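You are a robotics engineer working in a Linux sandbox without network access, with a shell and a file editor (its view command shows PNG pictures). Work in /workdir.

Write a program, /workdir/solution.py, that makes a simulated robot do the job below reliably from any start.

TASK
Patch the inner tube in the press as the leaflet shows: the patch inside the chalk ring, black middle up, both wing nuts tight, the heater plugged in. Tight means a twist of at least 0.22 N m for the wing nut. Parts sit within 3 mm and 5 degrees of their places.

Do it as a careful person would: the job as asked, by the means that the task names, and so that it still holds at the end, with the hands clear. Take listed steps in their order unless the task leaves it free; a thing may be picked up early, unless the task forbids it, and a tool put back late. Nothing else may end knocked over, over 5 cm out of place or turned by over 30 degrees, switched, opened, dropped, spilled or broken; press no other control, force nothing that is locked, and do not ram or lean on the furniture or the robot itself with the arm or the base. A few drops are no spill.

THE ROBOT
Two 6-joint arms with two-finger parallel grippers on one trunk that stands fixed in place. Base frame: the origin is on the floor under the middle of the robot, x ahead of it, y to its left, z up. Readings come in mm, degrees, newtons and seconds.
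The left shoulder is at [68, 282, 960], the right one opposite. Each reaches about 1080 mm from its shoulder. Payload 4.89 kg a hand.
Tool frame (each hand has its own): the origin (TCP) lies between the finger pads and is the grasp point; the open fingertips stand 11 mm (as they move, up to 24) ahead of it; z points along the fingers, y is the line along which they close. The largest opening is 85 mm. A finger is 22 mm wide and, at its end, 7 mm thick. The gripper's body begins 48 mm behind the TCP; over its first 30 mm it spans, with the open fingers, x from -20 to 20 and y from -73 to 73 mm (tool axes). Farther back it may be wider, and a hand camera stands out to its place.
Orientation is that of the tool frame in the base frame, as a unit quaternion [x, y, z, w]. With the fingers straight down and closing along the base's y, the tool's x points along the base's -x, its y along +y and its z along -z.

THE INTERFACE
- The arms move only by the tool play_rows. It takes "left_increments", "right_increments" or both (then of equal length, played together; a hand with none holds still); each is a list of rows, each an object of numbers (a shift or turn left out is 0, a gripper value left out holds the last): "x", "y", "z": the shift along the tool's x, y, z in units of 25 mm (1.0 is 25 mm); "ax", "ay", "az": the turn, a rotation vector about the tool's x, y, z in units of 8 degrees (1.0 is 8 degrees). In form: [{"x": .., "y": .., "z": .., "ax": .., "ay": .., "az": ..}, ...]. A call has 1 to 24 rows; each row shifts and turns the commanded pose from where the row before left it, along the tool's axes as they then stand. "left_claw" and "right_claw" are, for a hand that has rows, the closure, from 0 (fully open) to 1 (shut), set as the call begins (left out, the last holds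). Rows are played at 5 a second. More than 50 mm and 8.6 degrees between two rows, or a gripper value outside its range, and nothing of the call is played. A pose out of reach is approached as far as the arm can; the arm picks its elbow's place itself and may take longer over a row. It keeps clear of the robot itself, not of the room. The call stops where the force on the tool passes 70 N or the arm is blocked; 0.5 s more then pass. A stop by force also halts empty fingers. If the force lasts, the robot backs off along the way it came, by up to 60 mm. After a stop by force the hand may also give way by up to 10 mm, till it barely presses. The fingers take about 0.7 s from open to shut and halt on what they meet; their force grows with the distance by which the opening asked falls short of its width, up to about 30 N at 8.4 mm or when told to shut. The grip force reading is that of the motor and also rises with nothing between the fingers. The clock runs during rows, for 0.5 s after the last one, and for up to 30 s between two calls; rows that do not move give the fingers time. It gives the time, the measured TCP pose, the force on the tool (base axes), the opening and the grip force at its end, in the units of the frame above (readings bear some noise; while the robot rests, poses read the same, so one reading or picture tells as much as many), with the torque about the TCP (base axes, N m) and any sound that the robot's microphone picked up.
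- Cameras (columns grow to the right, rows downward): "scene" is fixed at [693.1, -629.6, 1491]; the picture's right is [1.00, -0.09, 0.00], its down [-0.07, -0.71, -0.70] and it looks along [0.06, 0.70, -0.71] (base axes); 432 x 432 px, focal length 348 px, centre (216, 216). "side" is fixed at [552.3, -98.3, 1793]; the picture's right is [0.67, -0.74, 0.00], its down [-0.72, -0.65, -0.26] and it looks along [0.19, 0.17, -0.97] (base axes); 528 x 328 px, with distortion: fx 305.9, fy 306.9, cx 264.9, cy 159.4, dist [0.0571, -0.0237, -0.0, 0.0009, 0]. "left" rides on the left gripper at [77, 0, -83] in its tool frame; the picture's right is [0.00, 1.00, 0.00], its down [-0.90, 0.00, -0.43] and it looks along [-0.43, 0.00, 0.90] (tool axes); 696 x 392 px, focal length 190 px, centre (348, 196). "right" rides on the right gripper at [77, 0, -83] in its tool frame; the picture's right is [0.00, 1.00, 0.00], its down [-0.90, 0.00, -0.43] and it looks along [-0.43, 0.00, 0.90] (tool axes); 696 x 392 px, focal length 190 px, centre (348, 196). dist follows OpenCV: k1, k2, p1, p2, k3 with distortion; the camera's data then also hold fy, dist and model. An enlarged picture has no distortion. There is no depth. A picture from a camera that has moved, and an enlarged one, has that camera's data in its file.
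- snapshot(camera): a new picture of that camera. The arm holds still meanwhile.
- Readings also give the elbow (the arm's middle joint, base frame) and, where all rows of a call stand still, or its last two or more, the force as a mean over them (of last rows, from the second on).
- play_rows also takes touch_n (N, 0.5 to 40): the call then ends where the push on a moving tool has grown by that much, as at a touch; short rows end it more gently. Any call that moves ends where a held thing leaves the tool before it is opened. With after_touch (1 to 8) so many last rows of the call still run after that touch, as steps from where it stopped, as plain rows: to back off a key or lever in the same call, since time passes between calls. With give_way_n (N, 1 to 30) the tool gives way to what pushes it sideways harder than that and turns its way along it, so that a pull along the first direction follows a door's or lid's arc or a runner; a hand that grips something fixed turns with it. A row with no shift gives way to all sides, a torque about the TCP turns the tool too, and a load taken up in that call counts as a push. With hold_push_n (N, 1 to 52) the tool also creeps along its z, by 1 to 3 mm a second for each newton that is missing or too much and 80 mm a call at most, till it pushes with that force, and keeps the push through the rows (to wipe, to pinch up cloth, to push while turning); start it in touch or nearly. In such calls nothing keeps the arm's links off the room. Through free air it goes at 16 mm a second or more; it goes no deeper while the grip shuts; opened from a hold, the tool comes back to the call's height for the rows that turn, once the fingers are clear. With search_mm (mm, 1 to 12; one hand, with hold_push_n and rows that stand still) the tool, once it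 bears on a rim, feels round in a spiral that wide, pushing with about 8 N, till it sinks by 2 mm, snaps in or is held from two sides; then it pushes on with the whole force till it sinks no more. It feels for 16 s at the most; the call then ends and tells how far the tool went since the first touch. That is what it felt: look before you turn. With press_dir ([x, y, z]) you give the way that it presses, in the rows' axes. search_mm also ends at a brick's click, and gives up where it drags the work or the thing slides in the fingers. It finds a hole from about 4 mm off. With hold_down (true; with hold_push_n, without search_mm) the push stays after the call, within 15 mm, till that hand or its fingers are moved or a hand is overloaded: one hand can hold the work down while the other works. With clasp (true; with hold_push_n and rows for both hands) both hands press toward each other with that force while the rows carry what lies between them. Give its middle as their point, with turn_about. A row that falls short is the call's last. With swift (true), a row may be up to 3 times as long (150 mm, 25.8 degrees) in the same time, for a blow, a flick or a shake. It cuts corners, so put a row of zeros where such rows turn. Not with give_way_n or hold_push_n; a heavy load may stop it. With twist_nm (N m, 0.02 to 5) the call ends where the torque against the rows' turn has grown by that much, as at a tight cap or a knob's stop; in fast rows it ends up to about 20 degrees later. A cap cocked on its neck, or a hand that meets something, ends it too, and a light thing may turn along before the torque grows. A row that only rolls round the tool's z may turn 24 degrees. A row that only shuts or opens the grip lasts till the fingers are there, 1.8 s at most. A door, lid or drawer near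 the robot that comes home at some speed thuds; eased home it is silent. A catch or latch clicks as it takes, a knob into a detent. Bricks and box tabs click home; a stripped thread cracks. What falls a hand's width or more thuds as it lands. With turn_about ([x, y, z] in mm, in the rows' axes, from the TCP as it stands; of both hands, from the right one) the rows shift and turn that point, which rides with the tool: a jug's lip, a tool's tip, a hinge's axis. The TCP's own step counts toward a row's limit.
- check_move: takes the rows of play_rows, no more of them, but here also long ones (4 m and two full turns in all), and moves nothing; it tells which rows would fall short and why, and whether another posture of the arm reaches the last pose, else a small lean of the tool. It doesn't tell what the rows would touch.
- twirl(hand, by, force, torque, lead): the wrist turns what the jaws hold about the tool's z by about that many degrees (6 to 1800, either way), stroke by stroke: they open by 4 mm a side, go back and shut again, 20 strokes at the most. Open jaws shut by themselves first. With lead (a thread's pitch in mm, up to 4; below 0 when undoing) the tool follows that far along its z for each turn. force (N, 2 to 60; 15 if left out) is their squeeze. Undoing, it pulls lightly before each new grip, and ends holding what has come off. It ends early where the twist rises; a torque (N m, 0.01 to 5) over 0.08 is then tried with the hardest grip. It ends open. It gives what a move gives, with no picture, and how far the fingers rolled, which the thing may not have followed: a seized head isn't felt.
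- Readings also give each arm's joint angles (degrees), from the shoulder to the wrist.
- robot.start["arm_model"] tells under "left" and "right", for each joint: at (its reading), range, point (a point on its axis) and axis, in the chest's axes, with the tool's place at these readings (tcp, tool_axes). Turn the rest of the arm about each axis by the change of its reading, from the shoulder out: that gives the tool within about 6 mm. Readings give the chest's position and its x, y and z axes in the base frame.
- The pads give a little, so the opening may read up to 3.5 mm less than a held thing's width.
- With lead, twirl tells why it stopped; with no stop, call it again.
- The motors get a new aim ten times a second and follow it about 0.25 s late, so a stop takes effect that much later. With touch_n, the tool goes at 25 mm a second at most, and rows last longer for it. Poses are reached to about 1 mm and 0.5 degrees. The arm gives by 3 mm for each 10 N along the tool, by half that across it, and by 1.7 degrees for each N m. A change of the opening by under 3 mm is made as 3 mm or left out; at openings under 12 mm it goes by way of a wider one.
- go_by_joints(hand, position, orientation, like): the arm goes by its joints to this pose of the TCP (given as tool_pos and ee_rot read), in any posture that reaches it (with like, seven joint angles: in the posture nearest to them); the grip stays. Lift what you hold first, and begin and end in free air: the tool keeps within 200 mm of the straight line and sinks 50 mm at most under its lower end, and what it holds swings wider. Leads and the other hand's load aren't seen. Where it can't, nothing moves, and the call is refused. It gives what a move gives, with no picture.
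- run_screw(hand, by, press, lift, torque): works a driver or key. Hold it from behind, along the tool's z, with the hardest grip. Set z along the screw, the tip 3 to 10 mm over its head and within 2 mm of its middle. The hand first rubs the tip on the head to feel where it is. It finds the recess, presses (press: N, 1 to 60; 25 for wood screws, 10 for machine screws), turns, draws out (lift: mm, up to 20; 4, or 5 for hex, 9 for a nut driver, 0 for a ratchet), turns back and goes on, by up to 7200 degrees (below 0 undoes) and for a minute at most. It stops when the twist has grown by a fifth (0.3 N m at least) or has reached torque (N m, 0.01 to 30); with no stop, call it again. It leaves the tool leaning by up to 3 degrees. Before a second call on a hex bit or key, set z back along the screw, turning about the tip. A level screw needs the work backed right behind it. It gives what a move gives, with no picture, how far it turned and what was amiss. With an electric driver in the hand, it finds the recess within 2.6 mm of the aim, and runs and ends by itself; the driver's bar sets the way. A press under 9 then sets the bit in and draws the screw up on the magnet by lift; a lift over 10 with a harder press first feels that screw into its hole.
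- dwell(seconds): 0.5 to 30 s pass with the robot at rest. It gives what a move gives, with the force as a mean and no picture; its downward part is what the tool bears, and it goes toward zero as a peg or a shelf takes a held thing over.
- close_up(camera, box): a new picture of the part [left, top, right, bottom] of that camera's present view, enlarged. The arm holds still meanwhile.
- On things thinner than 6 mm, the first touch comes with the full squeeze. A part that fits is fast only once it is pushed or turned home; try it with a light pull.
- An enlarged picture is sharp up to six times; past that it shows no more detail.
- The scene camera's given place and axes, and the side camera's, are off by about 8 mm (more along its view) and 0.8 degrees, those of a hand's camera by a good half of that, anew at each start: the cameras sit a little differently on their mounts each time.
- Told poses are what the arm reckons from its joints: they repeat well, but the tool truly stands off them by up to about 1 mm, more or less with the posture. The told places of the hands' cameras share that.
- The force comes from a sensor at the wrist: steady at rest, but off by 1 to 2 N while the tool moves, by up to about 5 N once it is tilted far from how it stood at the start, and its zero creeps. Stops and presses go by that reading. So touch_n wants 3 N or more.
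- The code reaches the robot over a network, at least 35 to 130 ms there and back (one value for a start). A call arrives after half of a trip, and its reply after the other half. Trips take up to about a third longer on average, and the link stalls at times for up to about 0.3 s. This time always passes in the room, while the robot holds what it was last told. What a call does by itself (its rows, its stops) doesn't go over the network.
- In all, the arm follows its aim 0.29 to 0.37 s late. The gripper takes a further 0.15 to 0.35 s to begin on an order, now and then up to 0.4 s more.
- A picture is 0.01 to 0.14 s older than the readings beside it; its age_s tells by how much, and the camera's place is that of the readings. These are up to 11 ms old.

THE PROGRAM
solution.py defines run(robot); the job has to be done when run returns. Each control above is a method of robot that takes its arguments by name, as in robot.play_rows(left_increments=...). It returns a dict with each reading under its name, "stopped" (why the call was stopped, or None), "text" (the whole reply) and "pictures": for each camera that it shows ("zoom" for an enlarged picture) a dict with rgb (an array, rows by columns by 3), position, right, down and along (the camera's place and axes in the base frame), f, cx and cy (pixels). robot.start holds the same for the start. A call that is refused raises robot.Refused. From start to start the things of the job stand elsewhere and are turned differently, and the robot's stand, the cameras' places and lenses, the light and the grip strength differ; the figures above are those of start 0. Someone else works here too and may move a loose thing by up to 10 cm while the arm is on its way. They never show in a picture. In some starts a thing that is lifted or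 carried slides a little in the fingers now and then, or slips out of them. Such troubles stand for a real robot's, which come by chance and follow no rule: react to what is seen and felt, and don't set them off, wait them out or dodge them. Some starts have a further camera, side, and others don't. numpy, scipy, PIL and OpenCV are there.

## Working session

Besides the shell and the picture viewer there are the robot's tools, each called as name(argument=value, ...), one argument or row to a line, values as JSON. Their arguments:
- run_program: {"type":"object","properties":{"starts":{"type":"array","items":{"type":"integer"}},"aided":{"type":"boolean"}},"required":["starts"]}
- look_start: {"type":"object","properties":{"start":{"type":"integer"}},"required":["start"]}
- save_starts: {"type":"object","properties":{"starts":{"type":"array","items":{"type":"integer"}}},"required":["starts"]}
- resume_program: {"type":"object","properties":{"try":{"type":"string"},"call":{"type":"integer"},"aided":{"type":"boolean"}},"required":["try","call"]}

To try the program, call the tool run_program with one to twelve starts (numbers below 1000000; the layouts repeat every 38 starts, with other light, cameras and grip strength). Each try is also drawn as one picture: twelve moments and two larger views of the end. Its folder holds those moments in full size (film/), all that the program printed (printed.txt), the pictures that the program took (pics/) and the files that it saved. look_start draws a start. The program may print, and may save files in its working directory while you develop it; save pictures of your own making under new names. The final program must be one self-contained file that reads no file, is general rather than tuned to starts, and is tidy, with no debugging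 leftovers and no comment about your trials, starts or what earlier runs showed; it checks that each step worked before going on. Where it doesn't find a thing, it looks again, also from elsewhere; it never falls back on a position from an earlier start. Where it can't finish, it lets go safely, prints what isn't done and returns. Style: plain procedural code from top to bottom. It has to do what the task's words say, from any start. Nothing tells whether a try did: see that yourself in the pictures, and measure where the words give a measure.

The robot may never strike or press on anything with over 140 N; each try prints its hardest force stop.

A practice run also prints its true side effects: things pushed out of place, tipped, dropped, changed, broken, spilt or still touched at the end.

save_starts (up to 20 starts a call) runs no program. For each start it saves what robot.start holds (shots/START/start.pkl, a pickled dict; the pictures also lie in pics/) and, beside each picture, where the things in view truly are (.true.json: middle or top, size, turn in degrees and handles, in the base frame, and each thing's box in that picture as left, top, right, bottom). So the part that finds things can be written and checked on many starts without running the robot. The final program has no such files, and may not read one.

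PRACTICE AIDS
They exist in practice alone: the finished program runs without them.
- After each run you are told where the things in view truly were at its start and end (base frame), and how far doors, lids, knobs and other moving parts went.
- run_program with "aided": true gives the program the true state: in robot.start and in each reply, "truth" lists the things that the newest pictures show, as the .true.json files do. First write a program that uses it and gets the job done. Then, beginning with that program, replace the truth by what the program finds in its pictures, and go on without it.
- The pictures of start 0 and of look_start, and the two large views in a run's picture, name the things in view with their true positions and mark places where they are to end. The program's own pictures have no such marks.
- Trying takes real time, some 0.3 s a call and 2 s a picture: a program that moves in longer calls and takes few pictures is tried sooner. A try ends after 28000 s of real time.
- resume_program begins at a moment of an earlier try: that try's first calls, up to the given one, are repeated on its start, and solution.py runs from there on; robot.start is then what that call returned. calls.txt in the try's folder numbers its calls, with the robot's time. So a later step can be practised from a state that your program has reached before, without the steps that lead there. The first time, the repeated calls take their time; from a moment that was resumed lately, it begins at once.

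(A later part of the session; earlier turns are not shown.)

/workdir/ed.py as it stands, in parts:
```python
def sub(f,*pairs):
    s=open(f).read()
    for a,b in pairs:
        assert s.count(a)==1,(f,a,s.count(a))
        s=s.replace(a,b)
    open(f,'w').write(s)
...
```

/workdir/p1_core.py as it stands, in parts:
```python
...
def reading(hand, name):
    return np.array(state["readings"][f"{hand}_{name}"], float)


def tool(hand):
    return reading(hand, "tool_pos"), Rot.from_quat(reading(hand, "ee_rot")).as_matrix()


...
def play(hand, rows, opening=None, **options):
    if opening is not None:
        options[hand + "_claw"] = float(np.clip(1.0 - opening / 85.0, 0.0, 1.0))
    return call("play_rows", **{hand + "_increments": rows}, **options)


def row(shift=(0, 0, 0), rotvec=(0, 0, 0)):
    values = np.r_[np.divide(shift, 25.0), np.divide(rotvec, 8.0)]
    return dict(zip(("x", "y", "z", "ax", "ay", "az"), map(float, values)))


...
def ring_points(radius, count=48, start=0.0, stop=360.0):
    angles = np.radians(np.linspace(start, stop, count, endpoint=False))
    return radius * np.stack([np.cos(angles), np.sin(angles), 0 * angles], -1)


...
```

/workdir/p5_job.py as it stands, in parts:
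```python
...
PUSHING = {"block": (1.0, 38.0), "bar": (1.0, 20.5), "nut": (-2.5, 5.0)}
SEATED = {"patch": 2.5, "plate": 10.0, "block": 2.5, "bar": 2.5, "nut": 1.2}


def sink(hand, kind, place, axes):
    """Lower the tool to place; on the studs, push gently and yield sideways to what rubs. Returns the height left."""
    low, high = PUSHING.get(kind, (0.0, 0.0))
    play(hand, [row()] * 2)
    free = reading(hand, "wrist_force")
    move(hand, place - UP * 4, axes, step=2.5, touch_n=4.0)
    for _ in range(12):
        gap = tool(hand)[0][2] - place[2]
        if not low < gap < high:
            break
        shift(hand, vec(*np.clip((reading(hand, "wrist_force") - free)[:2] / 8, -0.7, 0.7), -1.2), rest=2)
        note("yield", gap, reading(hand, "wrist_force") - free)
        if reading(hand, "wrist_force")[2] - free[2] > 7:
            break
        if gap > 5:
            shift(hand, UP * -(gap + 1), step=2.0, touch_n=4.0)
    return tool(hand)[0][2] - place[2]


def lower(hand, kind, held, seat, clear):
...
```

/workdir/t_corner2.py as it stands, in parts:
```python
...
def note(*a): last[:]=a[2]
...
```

```bash
cd /workdir && cat e9.py && cat mkexp.sh build.sh && ls runs | tail -5 && ls runs/073* && cat runs/073*/log.txt | cut -c1-170 | head -150
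```

```text
def nut_truth(tag):
    at,axes=tool('right'); F=reading('right','wrist_force')
    T=[t for t in call('snapshot',camera='right')['truth'] if 'wing nut' in t['name'] and t['centre'][0]<850]
    note('   T',tag,[(np.array(t['centre'])-(786,-115,845),t.get('tilt')) for t in T[:1]],'tool',at-(786,-115,845),'F',F)
def experiment():
    hand='right'; state['last_hand']='right'
    at,axes=tool(hand)
    held=(vec(0.2,0.05,29.2),axes.T@press_frame(hand))
    seat=on_press(hand,-54,0,NUT_START)
    for nudge in ((0,0),(1.3,0),(0,1.3),(-1.3,0),(-1.3,0),(0,-1.3),(-1.3,0.6),(0.5,-0.5),(1,-1),(0,-2.2),(-2,-1),(2.5,0)):
        place,axes=tool_for(held,seat+vec(*nudge,0),press_frame(hand))
        settle(hand,place+UP*8,axes); t=state['readings']['clock']; o=tool(hand)[0]-(786,-115,845)
        gap=sink(hand,'nut',place,axes); nut_truth(('from',o[:2],'gap',gap,'s',state['readings']['clock']-t))
        shift(hand,UP*(10-gap),rest=1)
    note('held',held_pose(hand,'nut',held)[0])
    ok=lower(hand,'nut',held,seat,8.0)
    nut=dict(hand=hand,end=-1,wings=state['press'][hand][1]); note('RESULT',ok,takes_thread(nut)); nut_truth('end')
#!/bin/bash
# mkexp.sh runs/dir/state.pkl expfile   (expfile defines experiment())
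cd /workdir
{ cat $2; echo "STATE=b'$(base64 -w0 $1)'"; cat <<'X'
def run(robot):
    restore(robot,STATE)
    try: experiment()
    except Exception:
        note(traceback.format_exc()); print('CRASH',traceback.format_exc()[-300:])
    save_state('end')
X
} > _exp.py; ./build.sh dev _exp.py
#!/bin/bash
# build.sh dev [extra.py] | final
cd /workdir
if [ "$1" = final ]; then cat p1_core.py p2_press.py p3_parts.py p4_fetch.py p5_job.py | grep -v '^ *note[_a-z]*(' > solution.py
else cat p1_core.py p2_press.py p3_parts.py p4_fetch.py p5_job.py dev.py $2 > solution.py; fi
python3 -m py_compile solution.py && python3 -m pyflakes solution.py 2>/dev/null | head; wc -l solution.py
069_start155
070_start155
071_start155
072_start155
073_start155
calls.txt
film
film.png
fits.pkl
log.txt
pics
printed.txt
solution.py
state_end.pkl
views.pkl
545 #4 stopped touch [787.0 -114.6 864.2] [-0.70 0.00 -0.30]
546 #5 yield 0.01 [-0.20 -2.40 0.60]
548 #6 yield -1.19 [-0.20 -2.60 0.50]
548 #7    T (from [1.10 0.60] gap -2.59 s 5.40) (([0.00 0.00 -1.00] 0)) tool [1.00 -0.40 16.6] F [-0.50 -2.00 -0.60]
555 #14 stopped touch [788.8 -114.7 865.6] [-0.90 0.00 -0.30]
556 #15 yield 1.41 [-0.30 -0.10 3.2]
558 #16 yield 1.31 [-1.30 -0.80 4.9]
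559 #17 yield 1.11 [-2.00 -0.90 6.7]
560 #18 yield 0.81 [-2.50 -1.00 8.5]
560 #19    T (from [1.80 0.70] gap 0.41 s 8.00) (([1.00 0.00 2.00] 0)) tool [1.80 -0.20 19.6] F [-3.0 -0.90 7.2]
568 #26 stopped touch [786.4 -113.1 865.7] [-0.60 0.20 -0.40]
569 #27 yield 1.51 [0.60 -0.90 2.50]
570 #28 yield 1.21 [0.10 -1.30 4.3]
571 #29 yield 1.01 [-0.40 -1.00 6.6]
573 #30 yield 1.01 [-0.70 -1.60 8.1]
573 #31    T (from [2.20 2.00] gap 0.71 s 7.80) (([0.00 1.00 3.0] 0)) tool [0.80 0.80 19.9] F [-1.40 -1.30 7.2]
580 #38 stopped touch [786.2 -115.0 864.5] [0.10 -0.30 -1.00]
581 #39 yield 0.31 [1.40 -0.90 0.10]
583 #40 yield -0.89 [3.0 -1.50 0.70]
584 #41 yield -1.79 [0.20 -0.80 3.3]
585 #42 yield -2.29 [-0.40 -0.70 5.3]
586 #43 yield -2.29 [-0.70 -0.90 7.1]
586 #44    T (from [0.50 0.80] gap -2.29 s 9.20) (([0.00 0.00 -1.00] 0)) tool [0.80 -0.10 16.9] F [-1.30 -0.50 5.8]
594 #51 stopped touch [786.0 -114.9 864.5] [-0.60 -0.20 -0.30]
595 #52 yield 0.31 [-0.50 -0.10 3.1]
596 #53 yield 0.21 [-0.10 -0.50 5.1]
598 #54 yield 0.01 [1.70 -1.60 2.60]
599 #55 yield -2.29 [2.60 -1.50 5.3]
600 #56 yield -2.29 [-0.40 -0.70 7.2]
600 #57    T (from [-0.50 0.80] gap -2.29 s 9.10) (([0.00 0.00 -1.00] 0)) tool [0.70 -0.60 16.9] F [-0.70 -0.60 6.0]
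607 #63 stopped touch [787.1 -114.8 864.7] [-1.10 0.10 -0.10]
608 #64 yield 0.51 [-0.10 -0.40 2.40]
609 #65 yield 0.41 [-0.30 -1.30 0.90]
610 #66 yield -0.29 [-2.40 -2.90 2.80]
612 #67 yield -2.09 [-0.40 -0.80 4.1]
613 #68 yield -2.09 [-0.60 -1.00 6.2]
614 #69 yield -2.09 [-1.10 -1.10 8.3]
614 #70    T (from [1.20 -0.90] gap -2.09 s 10.40) (([0.00 0.00 -1.00] 0)) tool [0.70 -0.60 17.1] F [-1.80 -0.60 7.7]
622 #77 stopped touch [785.5 -113.5 866.0] [-0.20 0.30 -0.40]
623 #78 yield 1.81 [-0.20 0.30 3.1]
624 #79 yield 1.81 [-2.70 0.80 5.1]
625 #80 yield 1.81 [1.40 -1.10 6.2]
627 #81 yield 0.51 [1.80 -1.00 6.5]
628 #82 yield 0.21 [0.20 -2.60 5.0]
629 #83 yield -2.19 [-0.20 -3.1 7.0]
630 #84 yield -2.19 [1.50 -1.00 8.6]
630 #85    T (from [-0.60 1.70] gap -2.19 s 11.60) (([0.00 0.00 -1.00] 0)) tool [0.50 -0.40 17.0] F [0.90 -1.20 7.4]
636 #90 stopped touch [787.2 -114.7 864.9] [-0.70 0.10 0.00]
637 #91 yield 0.71 [0.10 -0.20 2.70]
639 #92 yield 0.61 [-2.00 -2.30 4.7]
640 #93 yield 0.51 [-0.90 -0.60 6.2]
641 #94 yield 0.41 [-1.30 -0.80 8.2]
641 #95    T (from [1.30 0.30] gap 0.31 s 7.90) (([1.00 0.00 2.00] 0)) tool [1.10 -0.10 19.5] F [-2.10 -0.90 7.5]
649 #102 stopped touch [787.4 -116.2 864.7] [-1.20 0.20 -0.30]
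650 #103 yield 0.51 [-0.80 0.00 2.90]
651 #104 yield 0.41 [-1.70 1.60 -0.70]
652 #105 yield -1.99 [-0.30 0.10 2.80]
654 #106 yield -1.99 [-0.80 -0.30 4.9]
655 #107 yield -1.99 [-1.20 -0.40 6.7]
656 #108 yield -1.99 [-1.70 -0.20 8.7]
656 #109    T (from [2.00 -0.50] gap -1.99 s 10.40) (([0.00 0.00 -1.00] 0)) tool [0.70 -0.60 17.2] F [-2.20 0.10 7.6]
664 #116 stopped touch [786.8 -115.7 862.1] [-0.50 0.30 -0.10]
665 #117 yield -2.09 [2.10 2.50 2.40]
666 #118 yield -2.09 [-2.90 1.00 4.9]
668 #119 yield -2.09 [-1.20 0.00 6.6]
669 #120 yield -2.09 [-1.90 -0.20 10.6]
669 #121    T (from [1.40 -1.80] gap -2.09 s 8.00) (([0.00 0.00 -1.00] 0)) tool [0.80 -0.80 17.1] F [-2.70 -0.30 9.4]
676 #128 stopped touch [786.2 -115.7 862.3] [-0.40 0.20 -0.40]
678 #129 yield -1.89 [3.9 0.70 2.00]
679 #130 yield -1.89 [1.70 -1.60 4.1]
680 #131 yield -1.89 [-1.30 -0.60 6.5]
682 #132 yield -1.89 [-2.10 -0.70 8.2]
682 #133    T (from [-1.10 -0.10] gap -1.89 s 8.00) (([0.00 0.00 -1.00] 0)) tool [0.20 -0.70 17.3] F [-2.50 -0.50 7.0]
689 #140 stopped touch [789.0 -114.9 866.3] [-1.00 -0.20 0.00]
690 #141 yield 2.11 [0.60 0.00 2.90]
691 #142 yield 2.11 [0.00 0.10 4.7]
693 #143 yield 2.11 [-0.40 -0.30 8.6]
693 #144    T (from [3.5 0.60] gap 2.11 s 6.50) (([3.0 1.00 4.0] 1)) tool [3.2 0.20 21.3] F [-1.20 -0.40 7.6]
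694 #146 held nut 0.85 16.80 [1.81 0.38 0.00] [-0.21 -2.40 -1.16]
694 #146 held [-1.65 -0.04 29.2]
694 #147 held nut 0.84 16.80 [1.88 0.36 0.05] [-0.26 -2.45 -1.19]
698 #152   truth nut [-1.74 -0.51 2.01] yaw -180.00 tilt 3
701 #154 stopped touch [787.1 -115.0 864.3] [-0.50 -1.30 -0.50]
702 #155 yield 0.12 [1.80 -1.80 -0.10]
703 #156 yield 0.12 [0.00 -0.90 2.80]
704 #157 yield -0.38 [0.00 -0.90 3.9]
706 #158 yield -0.38 [-0.70 -1.40 6.7]
707 #159 yield -0.68 [1.60 -0.90 6.8]
708 #160 yield -0.68 [-1.70 -2.00 10.7]
708 #160 lowered nut [0.49 -0.43 -0.88] -4.64 [-2.10 -1.80 10.1]
718 #166 stroke -1 0.00 16.80 [-2.20 -2.50 0.50] [-0.17 0.00 0.02] False
720 #167 pull 0.00 [-2.80 -4.7 -5.9]
722 #168 RESULT True True
722 #169    T end (([0.00 0.00 -1.00] 0)) tool [0.60 -0.30 16.1] F [-4.2 -4.9 -0.10]
```

```bash
cd /workdir && grep -l "search_mm" *.py old/*/* runs/*/solution.py 2>/dev/null | head; grep -h "lowered nut" runs/06[0-4]*/log.txt runs/05[89]*/log.txt | awk '{print $7}' | tr -d ']' | sort -n | tr '\n' ' '
```

```text
runs/018_start28/solution.py
-1.29 -1.24 -1.16 -1.15 -1.15 -1.14 -1.12 -1.12 -1.06 -1.05 -1.04 -1.01 -0.96 -0.94 -0.94 -0.94 -0.93 -0.91 -0.90 -0.88 -0.87 -0.86 -0.83 -0.82 -0.82 -0.81 -0.80 -0.79 -0.77 -0.77 -0.74 -0.73 -0.73 -0.72 -0.72 -0.72 -0.71 -0.70 -0.70 -0.68 -0.68 -0.67 -0.66 -0.66 -0.62 -0.62 -0.61 -0.61 -0.61 -0.60 -0.60 -0.60 -0.59 -0.58 -0.55 -0.53 -0.46 -0.46 -0.45 -0.43 -0.38 -0.38 -0.37 -0.36 -0.33 -0.28 -0.27 -0.24 -0.17 -0.15 -0.14 0.26 2.81 
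```

```bash
cd /workdir && cat p1_core.py
```

```text
"""Patch the inner tube: patch, mould plate, heater block, clamp bar, two wing nuts, heater plug.

Lengths are in millimetres, angles in degrees, forces in newtons and twists in newton metres.
"""
from itertools import product

import cv2
import numpy as np
from scipy.optimize import least_squares
from scipy.spatial.transform import Rotation as Rot

HANDS = ("right", "left")
SIDE = {"left": 1.0, "right": -1.0}
UP = np.array([0.0, 0.0, 1.0])
FINGERS_DOWN = np.diag([-1.0, 1.0, -1.0])
WORKPLACE = np.array([770.0, -40.0, -180.0])  # middle of the first survey, from the chest

state = {}


class Trouble(Exception):
    """A step could not be done."""


def vec(*values):
    return np.array(values, float)


def unit(v):
    return v / max(np.linalg.norm(v), 1e-9)


def wrap(angle, period=360.0):
    return (angle + period / 2) % period - period / 2


def heading(angle):
    return vec(np.cos(np.radians(angle)), np.sin(np.radians(angle)), 0.0)


def bearing(v):
    return float(np.degrees(np.arctan2(v[1], v[0])))


def turn(rotvec):
    return Rot.from_rotvec(np.radians(rotvec)).as_matrix()


# ---------------------------------------------------------------- arms

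def attitude(yaw, lean=(0.0, 0.0)):
    """Tool axes with the fingers down, turned by yaw, then swung toward lean (degrees in x and y)."""
    return turn([lean[1], -lean[0], 0.0]) @ turn(UP * yaw) @ FINGERS_DOWN


def yaw_and_lean(axes):
    z = axes[:, 2]
    flat = np.hypot(z[0], z[1])
    lean = z[:2] / max(flat, 1e-9) * np.degrees(np.arctan2(flat, -z[2]))
    return bearing(-(turn([-lean[1], lean[0], 0.0]) @ axes)[:, 0]), lean


def shoulder(hand):
    return state["shoulder"][hand]


def arm_plane(hand, place, axes):
    """Bearing of the arm's plane, and the millimetres of reach to spare at a tool pose."""
    wrist = place - 242.0 * axes[:, 2] - shoulder(hand)
    angle = bearing(wrist) + SIDE[hand] * np.degrees(np.arcsin(min(134.0 / np.hypot(*wrist[:2]), 1.0)))
    joint = wrist - 100.0 * unit(np.cross(axes[:, 2], heading(angle + 90)))
    return angle, 817.0 - np.hypot(joint @ heading(angle), joint[2])


def spare_reach(hand, place, axes):
    return arm_plane(hand, place, axes)[1]


def wrist_roll(hand, place, axes):
    return wrap(yaw_and_lean(axes)[0] - arm_plane(hand, place, axes)[0])


def leaning_out(hand, place, yaw):
    """Tool axes at this yaw with the least outward lean that reaches the place."""
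    outward = unit((place - shoulder(hand))[:2])
    for lean in np.arange(0.0, 30.0, 0.5):
        if spare_reach(hand, place, attitude(yaw, lean * outward)) > 1.5:
            break
    return attitude(yaw, lean * outward)


def drawn_in(hand, place, axes):
    """The pose, drawn toward the shoulder as far as the arm's reach demands."""
    inward = unit((shoulder(hand) - place) * [1, 1, 0])
    for distance in range(0, 400, 2):
        if spare_reach(hand, place + distance * inward, axes) > 1.5:
            break
    return place + distance * inward, axes


def call(name, **arguments):
    reply = getattr(state["robot"], name)(**arguments)
    state["readings"].update(reply)
    return reply


def reading(hand, name):
    return np.array(state["readings"][f"{hand}_{name}"], float)


def tool(hand):
    return reading(hand, "tool_pos"), Rot.from_quat(reading(hand, "ee_rot")).as_matrix()


def width(hand):
    return float(reading(hand, "gripper_width"))


def play(hand, rows, opening=None, **options):
    if opening is not None:
        options[hand + "_claw"] = float(np.clip(1.0 - opening / 85.0, 0.0, 1.0))
    return call("play_rows", **{hand + "_increments": rows}, **options)


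def row(shift=(0, 0, 0), rotvec=(0, 0, 0)):
    values = np.r_[np.divide(shift, 25.0), np.divide(rotvec, 8.0)]
    return dict(zip(("x", "y", "z", "ax", "ay", "az"), map(float, values)))


def rows_through(hand, poses, step=45.0, swing=8.0):
    """Rows from the present pose through the given ones, turning the way the wrist's range allows."""
    def describe(place, axes):
        roll = wrist_roll(hand, place, axes)
        return np.r_[place, arm_plane(hand, place, axes)[0] + roll, yaw_and_lean(axes)[1]]

    place, axes = tool(hand)
    start, rows = describe(place, axes), []
    for pose in poses:
        change = describe(*pose) - start
        count = int(max(1, np.ceil(np.linalg.norm(change[:3]) / step),
                        np.ceil((abs(change[3]) + np.linalg.norm(change[4:])) / swing)))
        for k in range(1, count + 1):
            at = start + change * k / count
            next_axes = attitude(at[3], at[4:])
            rows.append(row(axes.T @ (at[:3] - place), Rot.from_matrix(axes.T @ next_axes).as_rotvec(degrees=True)))
            place, axes = at[:3], next_axes
        start = start + change
    return rows


def follow(hand, poses, opening=None, step=45.0, rest=0, **options):
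    """Move through the poses; returns why the arm stopped early, or None."""
    rows = rows_through(hand, poses, step) + [row()] * rest
    for first in range(0, len(rows), 24):
        stopped = play(hand, rows[first:first + 24], opening, **options)["stopped"]
        if stopped:
            note("stopped", "touch" if "changed by as much" in stopped else stopped[:90], tool(hand)[0], reading(hand, "wrist_force"))
            return stopped
    return None


def move(hand, place, axes=None, **options):
    return follow(hand, [(place, tool(hand)[1] if axes is None else axes)], **options)


def settle(hand, place, axes, **options):
    """Go to a pose in free air and take out what error is left."""
    for _ in range(4):
        stopped = move(hand, place, axes, **options)
        here, now = tool(hand)
        if stopped or np.linalg.norm(here - place) < 0.45 and Rot.from_matrix(now.T @ axes).magnitude() < 0.005:
            break
    return stopped


def shift(hand, by, step=15.0, rest=0, **options):
    """Shift the commanded pose; unlike move, this is true under load as well."""
    count = int(np.clip(np.ceil(np.linalg.norm(by) / step), 1, 24 - rest))
    return play(hand, [row(tool(hand)[1].T @ by / count)] * count + [row()] * rest, **options)["stopped"]


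def grip(hand, opening):
    play(hand, [row()], opening)
    return width(hand)


def travel(hand, place, axes, **options):
    """Go to a pose by way of a height that clears the press."""
    here, now = tool(hand)
    height = state["ring"][2] + 125.0
    stops = [drawn_in(hand, vec(p[0], p[1], height), a) for p, a in ((here, now), (place, axes)) if p[2] < height - 1]
    return follow(hand, stops + [(place, axes)], **options)


def park(hand):
    place = shoulder(hand) + vec(420.0, 30.0 * SIDE[hand], 120.0)
    if np.linalg.norm(tool(hand)[0] - place) > 20:
        travel(hand, place, attitude(0.0))


# ---------------------------------------------------------------- cameras

def camera_of(hand, picture):
    """A hand picture with the camera's pose corrected for how it sits on its mount."""
    axes = np.stack([picture["right"], picture["down"], picture["along"]], 1)
    view = dict(rgb=(picture["rgb"] / state["grey"][hand]).astype(np.float32),
                hidden=np.zeros(picture["rgb"].shape[:2], np.float32),
                f=picture["f"], centre=vec(picture["cx"], picture["cy"]),
                told=(np.array(picture["position"], float), Rot.from_matrix(axes).as_matrix()))
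    return remounted(view, state["mount"][hand])


def remounted(view, mount):
    place, axes = view["told"]
    return dict(view, place=place + axes @ mount[:3], axes=axes @ turn(mount[3:6]))


def project(view, points):
    local = (points - view["place"]) @ view["axes"]
    return view["centre"] + view["f"] * local[..., :2] / np.maximum(local[..., 2:], 1.0)


def sample(image, pixels, outside=cv2.BORDER_CONSTANT):
    pixels = np.clip(pixels - 0.5, -9999, 9999).astype(np.float32)
    return cv2.remap(image, pixels[..., 0], pixels[..., 1], cv2.INTER_LINEAR, borderMode=outside)


def top_view(view, middle, half, grain):
    """The picture as a map of the level plane through middle; rows run along x, columns along y."""
    half = np.broadcast_to(half, 2)
    xs, ys = (middle[k] + np.arange(-half[k], half[k] + grain / 2, grain) for k in (0, 1))
    points = np.stack(np.broadcast_arrays(xs[:, None], ys[None, :], middle[2]), -1)
    return sample(view["rgb"], project(view, points)), points


def hiding(view, shapes):
    """The picture with what these convex shapes cover marked as hidden."""
    hidden = view["hidden"].copy()
    for corners in shapes:
        cv2.fillConvexPoly(hidden, cv2.convexHull(np.clip(project(view, corners), -9999, 9999).astype(np.int32)), 1)
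    return dict(view, hidden=hidden)


def box_corners(xs, ys, zs):
    return np.array([(x, y, z) for x in xs for y in ys for z in zs], float)


def ring_points(radius, count=48, start=0.0, stop=360.0):
    angles = np.radians(np.linspace(start, stop, count, endpoint=False))
    return radius * np.stack([np.cos(angles), np.sin(angles), 0 * angles], -1)


def look(hand, points, most=6.0):
    """An enlarged picture that takes in the given points."""
    place, axes = tool(hand)
    mount = state["camera"][hand]
    whole = remounted(dict(mount, told=(place + axes @ mount["place"], axes @ mount["axes"])), state["mount"][hand])
    pixels = project(whole, np.reshape(points, (-1, 3)))
    frame = 2 * mount["centre"]
    low, high = np.clip(pixels.min(0), 0, frame), np.clip(pixels.max(0), 0, frame)
    half = frame / 2 * np.clip(((high - low + 4) / frame).max(), 1 / most, 0.9)
    middle = np.clip((low + high) / 2, half, frame - half)
    box = [int(round(v)) for v in np.r_[middle - half, middle + half]]
    return camera_of(hand, call("close_up", camera=hand, box=box)["pictures"]["zoom"])


def begin(robot):
    state.update(robot=robot, readings=dict(robot.start), shoulder={}, camera={}, press={}, done=[], nuts=[], missed=[],
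                 mount={hand: np.zeros(6) for hand in HANDS}, grey={hand: np.ones(3) for hand in HANDS},
                 ring=np.add(robot.start["chest position"], WORKPLACE))
    for hand in HANDS:
        state["shoulder"][hand] = np.add(robot.start["chest position"], robot.start["arm_model"][hand]["point"][0])
        place, axes = tool(hand)
        view = camera_of(hand, robot.start["pictures"][hand])
        state["camera"][hand] = dict(f=view["f"], centre=view["centre"],
                                     place=axes.T @ (view["place"] - place), axes=axes.T @ view["axes"])
```

```bash
cd /workdir && cat ed.py && python3 - <<'E'
from ed import *
sub('p5_job.py','''def sink(hand, kind, place, axes):''','''def circle(hand):
    """Circle under the present push, so that a nut that is caught on the stud's chamfer drops onto the thread."""
    steps = np.diff([np.zeros(3), *ring_points(1.3, 12), np.zeros(3)], axis=0)
    play(hand, [row(tool(hand)[1].T @ step) for step in steps] + [row()] * 2)


def sink(hand, kind, place, axes):''')
sub('p5_job.py','''        if reading(hand, "wrist_force")[2] - free[2] > 7:
            break
''','''        if reading(hand, "wrist_force")[2] - free[2] > 7:
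            if kind == "nut":
                circle(hand)
                note("circled", tool(hand)[0][2] - place[2], reading(hand, "wrist_force") - free)
            if reading(hand, "wrist_force")[2] - free[2] > 4:
                break
''')
E
sed -i 's/for nudge in ((0,0).*/for nudge in ((1.3,0),(0,1.3),(0.5,-0.5),(1.8,0.8),(-1.3,0.6),(1,1),(-2,-1),(2.5,0),(0,-2.6),(-2.6,0)):/' e9.py && ./mkexp.sh state_155.pkl e9.py
```

```text
def sub(f,*pairs):
    s=open(f).read()
    for a,b in pairs:
        assert s.count(a)==1,(f,a,s.count(a))
        s=s.replace(a,b)
    open(f,'w').write(s)
def redef(f,name,new):
    import re
    s=open(f).read()
    m=re.search(r'^def %s\(.*?(?=^\n\n\S|\Z)'%name,s,re.S|re.M)
    assert m,name
    new=new.strip('\n')
    s=s[:m.start()]+new+'\n'+s[m.end():] if new else s[:m.start()]+s[m.end()+2:]
    open(f,'w').write(s)
1548 solution.pyTraceback (most recent call last):
  File "<stdin>", line 2, in <module>
  File "/workdir/ed.py", line 3, in sub
    for a,b in pairs:
        ^^^
ValueError: too many values to unpack (expected 2)
```

```bash
cd /workdir && python3 - <<'E'
from ed import *
sub('p5_job.py',('''def sink(hand, kind, place, axes):''','''def circle(hand):
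    """Circle under the present push, so that a nut that is caught on the stud's chamfer drops onto the thread."""
    steps = np.diff([np.zeros(3), *ring_points(1.3, 12), np.zeros(3)], axis=0)
    play(hand, [row(tool(hand)[1].T @ step) for step in steps] + [row()] * 2)


def sink(hand, kind, place, axes):'''),('''        if reading(hand, "wrist_force")[2] - free[2] > 7:
            break
''','''        if reading(hand, "wrist_force")[2] - free[2] > 7:
            if kind == "nut":
                circle(hand)
                note("circled", tool(hand)[0][2] - place[2], reading(hand, "wrist_force") - free)
            if reading(hand, "wrist_force")[2] - free[2] > 4:
                break
'''))
E
./mkexp.sh state_155.pkl e9.py; grep -c circle solution.py
```

```text
1558 solution.py
3
```

resume_program(
  try="067_start155",
  call=295,
  aided=true,
)

```text
start 155: the program ran to its end; ended at 705 s after 135 calls; force stops 0; side effects: tp nut0 is still touched; picture: runs/074_start155/film.png
truly, at the start (base frame, mm): rubber patch middle [722.0, 3.0, 761.0], turned -110.0 degrees; round mould plate middle [855.0, 58.0, 744.0], turned -97.0 degrees; heater block middle [796.0, 197.0, 762.0], turned 88.0 degrees; clamp bar middle [813.0, -342.0, 745.0], turned -108.0 degrees; wing nut middle [685.0, -134.0, 750.0], turned 133.0 degrees; wing nut middle [747.0, -84.0, 750.0], turned 46.0 degrees; heater plug middle [938.0, -246.0, 749.0], turned 84.0 degrees; blue lead middle [729.0, 411.0, 743.0]; blue plug middle [826.0, 388.0, 746.0], turned -90.0 degrees; blue plug middle [826.0, 434.0, 746.0], turned -90.0 degrees; patch rest middle [722.0, 3.0, 750.0], turned -110.0 degrees
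truly, at the end (base frame, mm): round mould plate middle [840.0, -115.0, 787.0], turned -69.0 degrees; heater block middle [841.0, -115.0, 813.0], turned 90.0 degrees; clamp bar middle [840.0, -115.0, 822.0], turned -90.0 degrees; wing nut middle [786.0, -115.0, 844.0], turned 1.0 degrees; wing nut middle [894.0, -115.0, 837.0], turned 59.0 degrees; heater plug middle [938.0, -246.0, 749.0], turned 84.0 degrees; patch rest middle [722.0, 3.0, 750.0], turned -110.0 degrees; punctured inner tube middle [1047.0, -114.0, 760.0]; heater lead middle [1021.0, -251.0, 744.0]; leaflet middle [1194.0, -115.0, 1033.0], turned -90.0 degrees; blue lead middle [729.0, 411.0, 743.0]; orange lead middle [729.0, 509.0, 743.0]
```

```bash
cd /workdir && grep -v " yield " runs/074_start155/log.txt | cut -c1-170
```

```text
547 #6 stopped touch [787.8 -114.9 864.1] [-0.90 0.40 -0.20]
554 #10 circled -2.69 [-4.7 -1.30 4.0]
554 #11    T (from [2.20 1.00] gap -2.69 s 10.40) (([0.00 0.00 -1.00] 0)) tool [1.00 -0.30 16.5] F [-5.5 -1.30 2.80]
560 #16 stopped touch [786.8 -112.9 865.9] [-0.90 0.30 0.10]
569 #21 circled 1.21 [-1.70 -0.90 9.0]
569 #22    T (from [0.70 1.90] gap 1.21 s 11.40) (([0.00 2.00 3.0] 0)) tool [1.00 1.70 20.4] F [-2.40 -1.00 8.3]
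576 #28 stopped touch [786.9 -115.5 861.5] [-0.50 0.20 -0.20]
576 #29    T (from [1.50 0.00] gap -2.69 s 3.00) (([0.00 0.00 -1.00] 0)) tool [0.90 -0.50 16.5] F [-0.50 0.20 -0.20]
583 #36 stopped touch [789.2 -112.9 865.7] [-1.40 0.50 -0.20]
590 #40 circled 1.51 [-1.50 -0.40 8.6]
590 #41    T (from [3.0 0.70] gap 1.51 s 10.20) (([2.00 2.00 4.0] 0)) tool [3.2 2.00 20.7] F [-1.90 -0.10 7.5]
596 #46 stopped touch [786.3 -113.9 865.1] [-0.50 -0.20 -0.80]
602 #52    T (from [0.00 1.30] gap -2.79 s 9.10) (([0.00 0.00 -1.00] 0)) tool [1.00 -0.40 16.4] F [2.80 -3.0 3.6]
610 #59 stopped touch [788.5 -113.1 865.8] [-1.00 0.30 0.00]
617 #63 circled 1.61 [-0.90 0.30 8.4]
617 #64    T (from [2.00 1.90] gap 1.61 s 10.20) (([2.00 2.00 4.0] 0)) tool [2.90 2.00 20.8] F [-1.60 0.20 7.3]
625 #71 stopped touch [784.9 -114.8 865.7] [-0.90 -0.10 0.10]
632 #75 circled 0.01 [3.1 0.80 4.0]
635 #78    T (from [-1.70 -0.30] gap -2.69 s 12.70) (([0.00 0.00 -1.00] 0)) tool [0.90 -0.50 16.5] F [3.0 -1.40 1.60]
642 #85 stopped touch [789.9 -114.3 865.8] [-1.00 -0.10 -0.30]
650 #89 circled 1.61 [-1.30 -0.10 8.8]
650 #90    T (from [3.5 -0.30] gap 1.61 s 10.20) (([3.0 1.00 4.0] 0)) tool [3.9 0.70 20.8] F [-2.00 -0.40 7.6]
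657 #97 stopped touch [787.1 -116.8 864.6] [-0.90 0.30 -0.20]
662 #102    T (from [0.50 -2.00] gap -2.69 s 7.90) (([0.00 0.00 -1.00] 0)) tool [0.80 -0.70 16.5] F [1.00 4.3 2.20]
668 #108 stopped touch [784.4 -114.4 865.6] [-0.60 0.20 0.00]
676 #112 circled 1.41 [-2.10 0.00 8.9]
676 #113    T (from [-1.80 0.90] gap 1.41 s 10.30) (([-2.00 1.00 4.0] 1)) tool [-1.50 0.50 20.6] F [-2.00 0.00 7.5]
677 #115 held nut 0.87 16.80 [1.77 0.43 0.60] [-0.32 -3.6 -1.25]
677 #115 held [-1.62 0.02 28.6]
677 #116 held nut 0.87 16.80 [1.81 0.46 0.67] [-0.25 -3.6 -1.18]
679 #119   truth nut [-1.74 -0.51 2.01] yaw -180.00 tilt 3
682 #121 stopped touch [788.1 -115.5 861.6] [1.90 -1.10 -0.60]
691 #126 circled -1.95 [-2.30 -0.60 10.3]
691 #126 lowered nut [1.08 -0.54 -1.95] -3.83 [-3.0 -0.80 9.2]
702 #132 stroke -1 0.00 16.80 [-5.7 -5.8 -0.10] [0.08 -0.03 0.04] False
703 #133 pull 0.10 [-3.7 -5.0 -6.1]
705 #134 RESULT True True
705 #135    T end (([0.00 0.00 -1.00] 0)) tool [0.60 -0.40 16.0] F [-0.10 -3.9 -0.80]
```

```bash
cd /workdir && python3 - <<'E'
from ed import *
sub('p5_job.py',('"nut": 1.2}','"nut": 0.6}'))
E
./build.sh dev
```

```text
1534 solution.py
```

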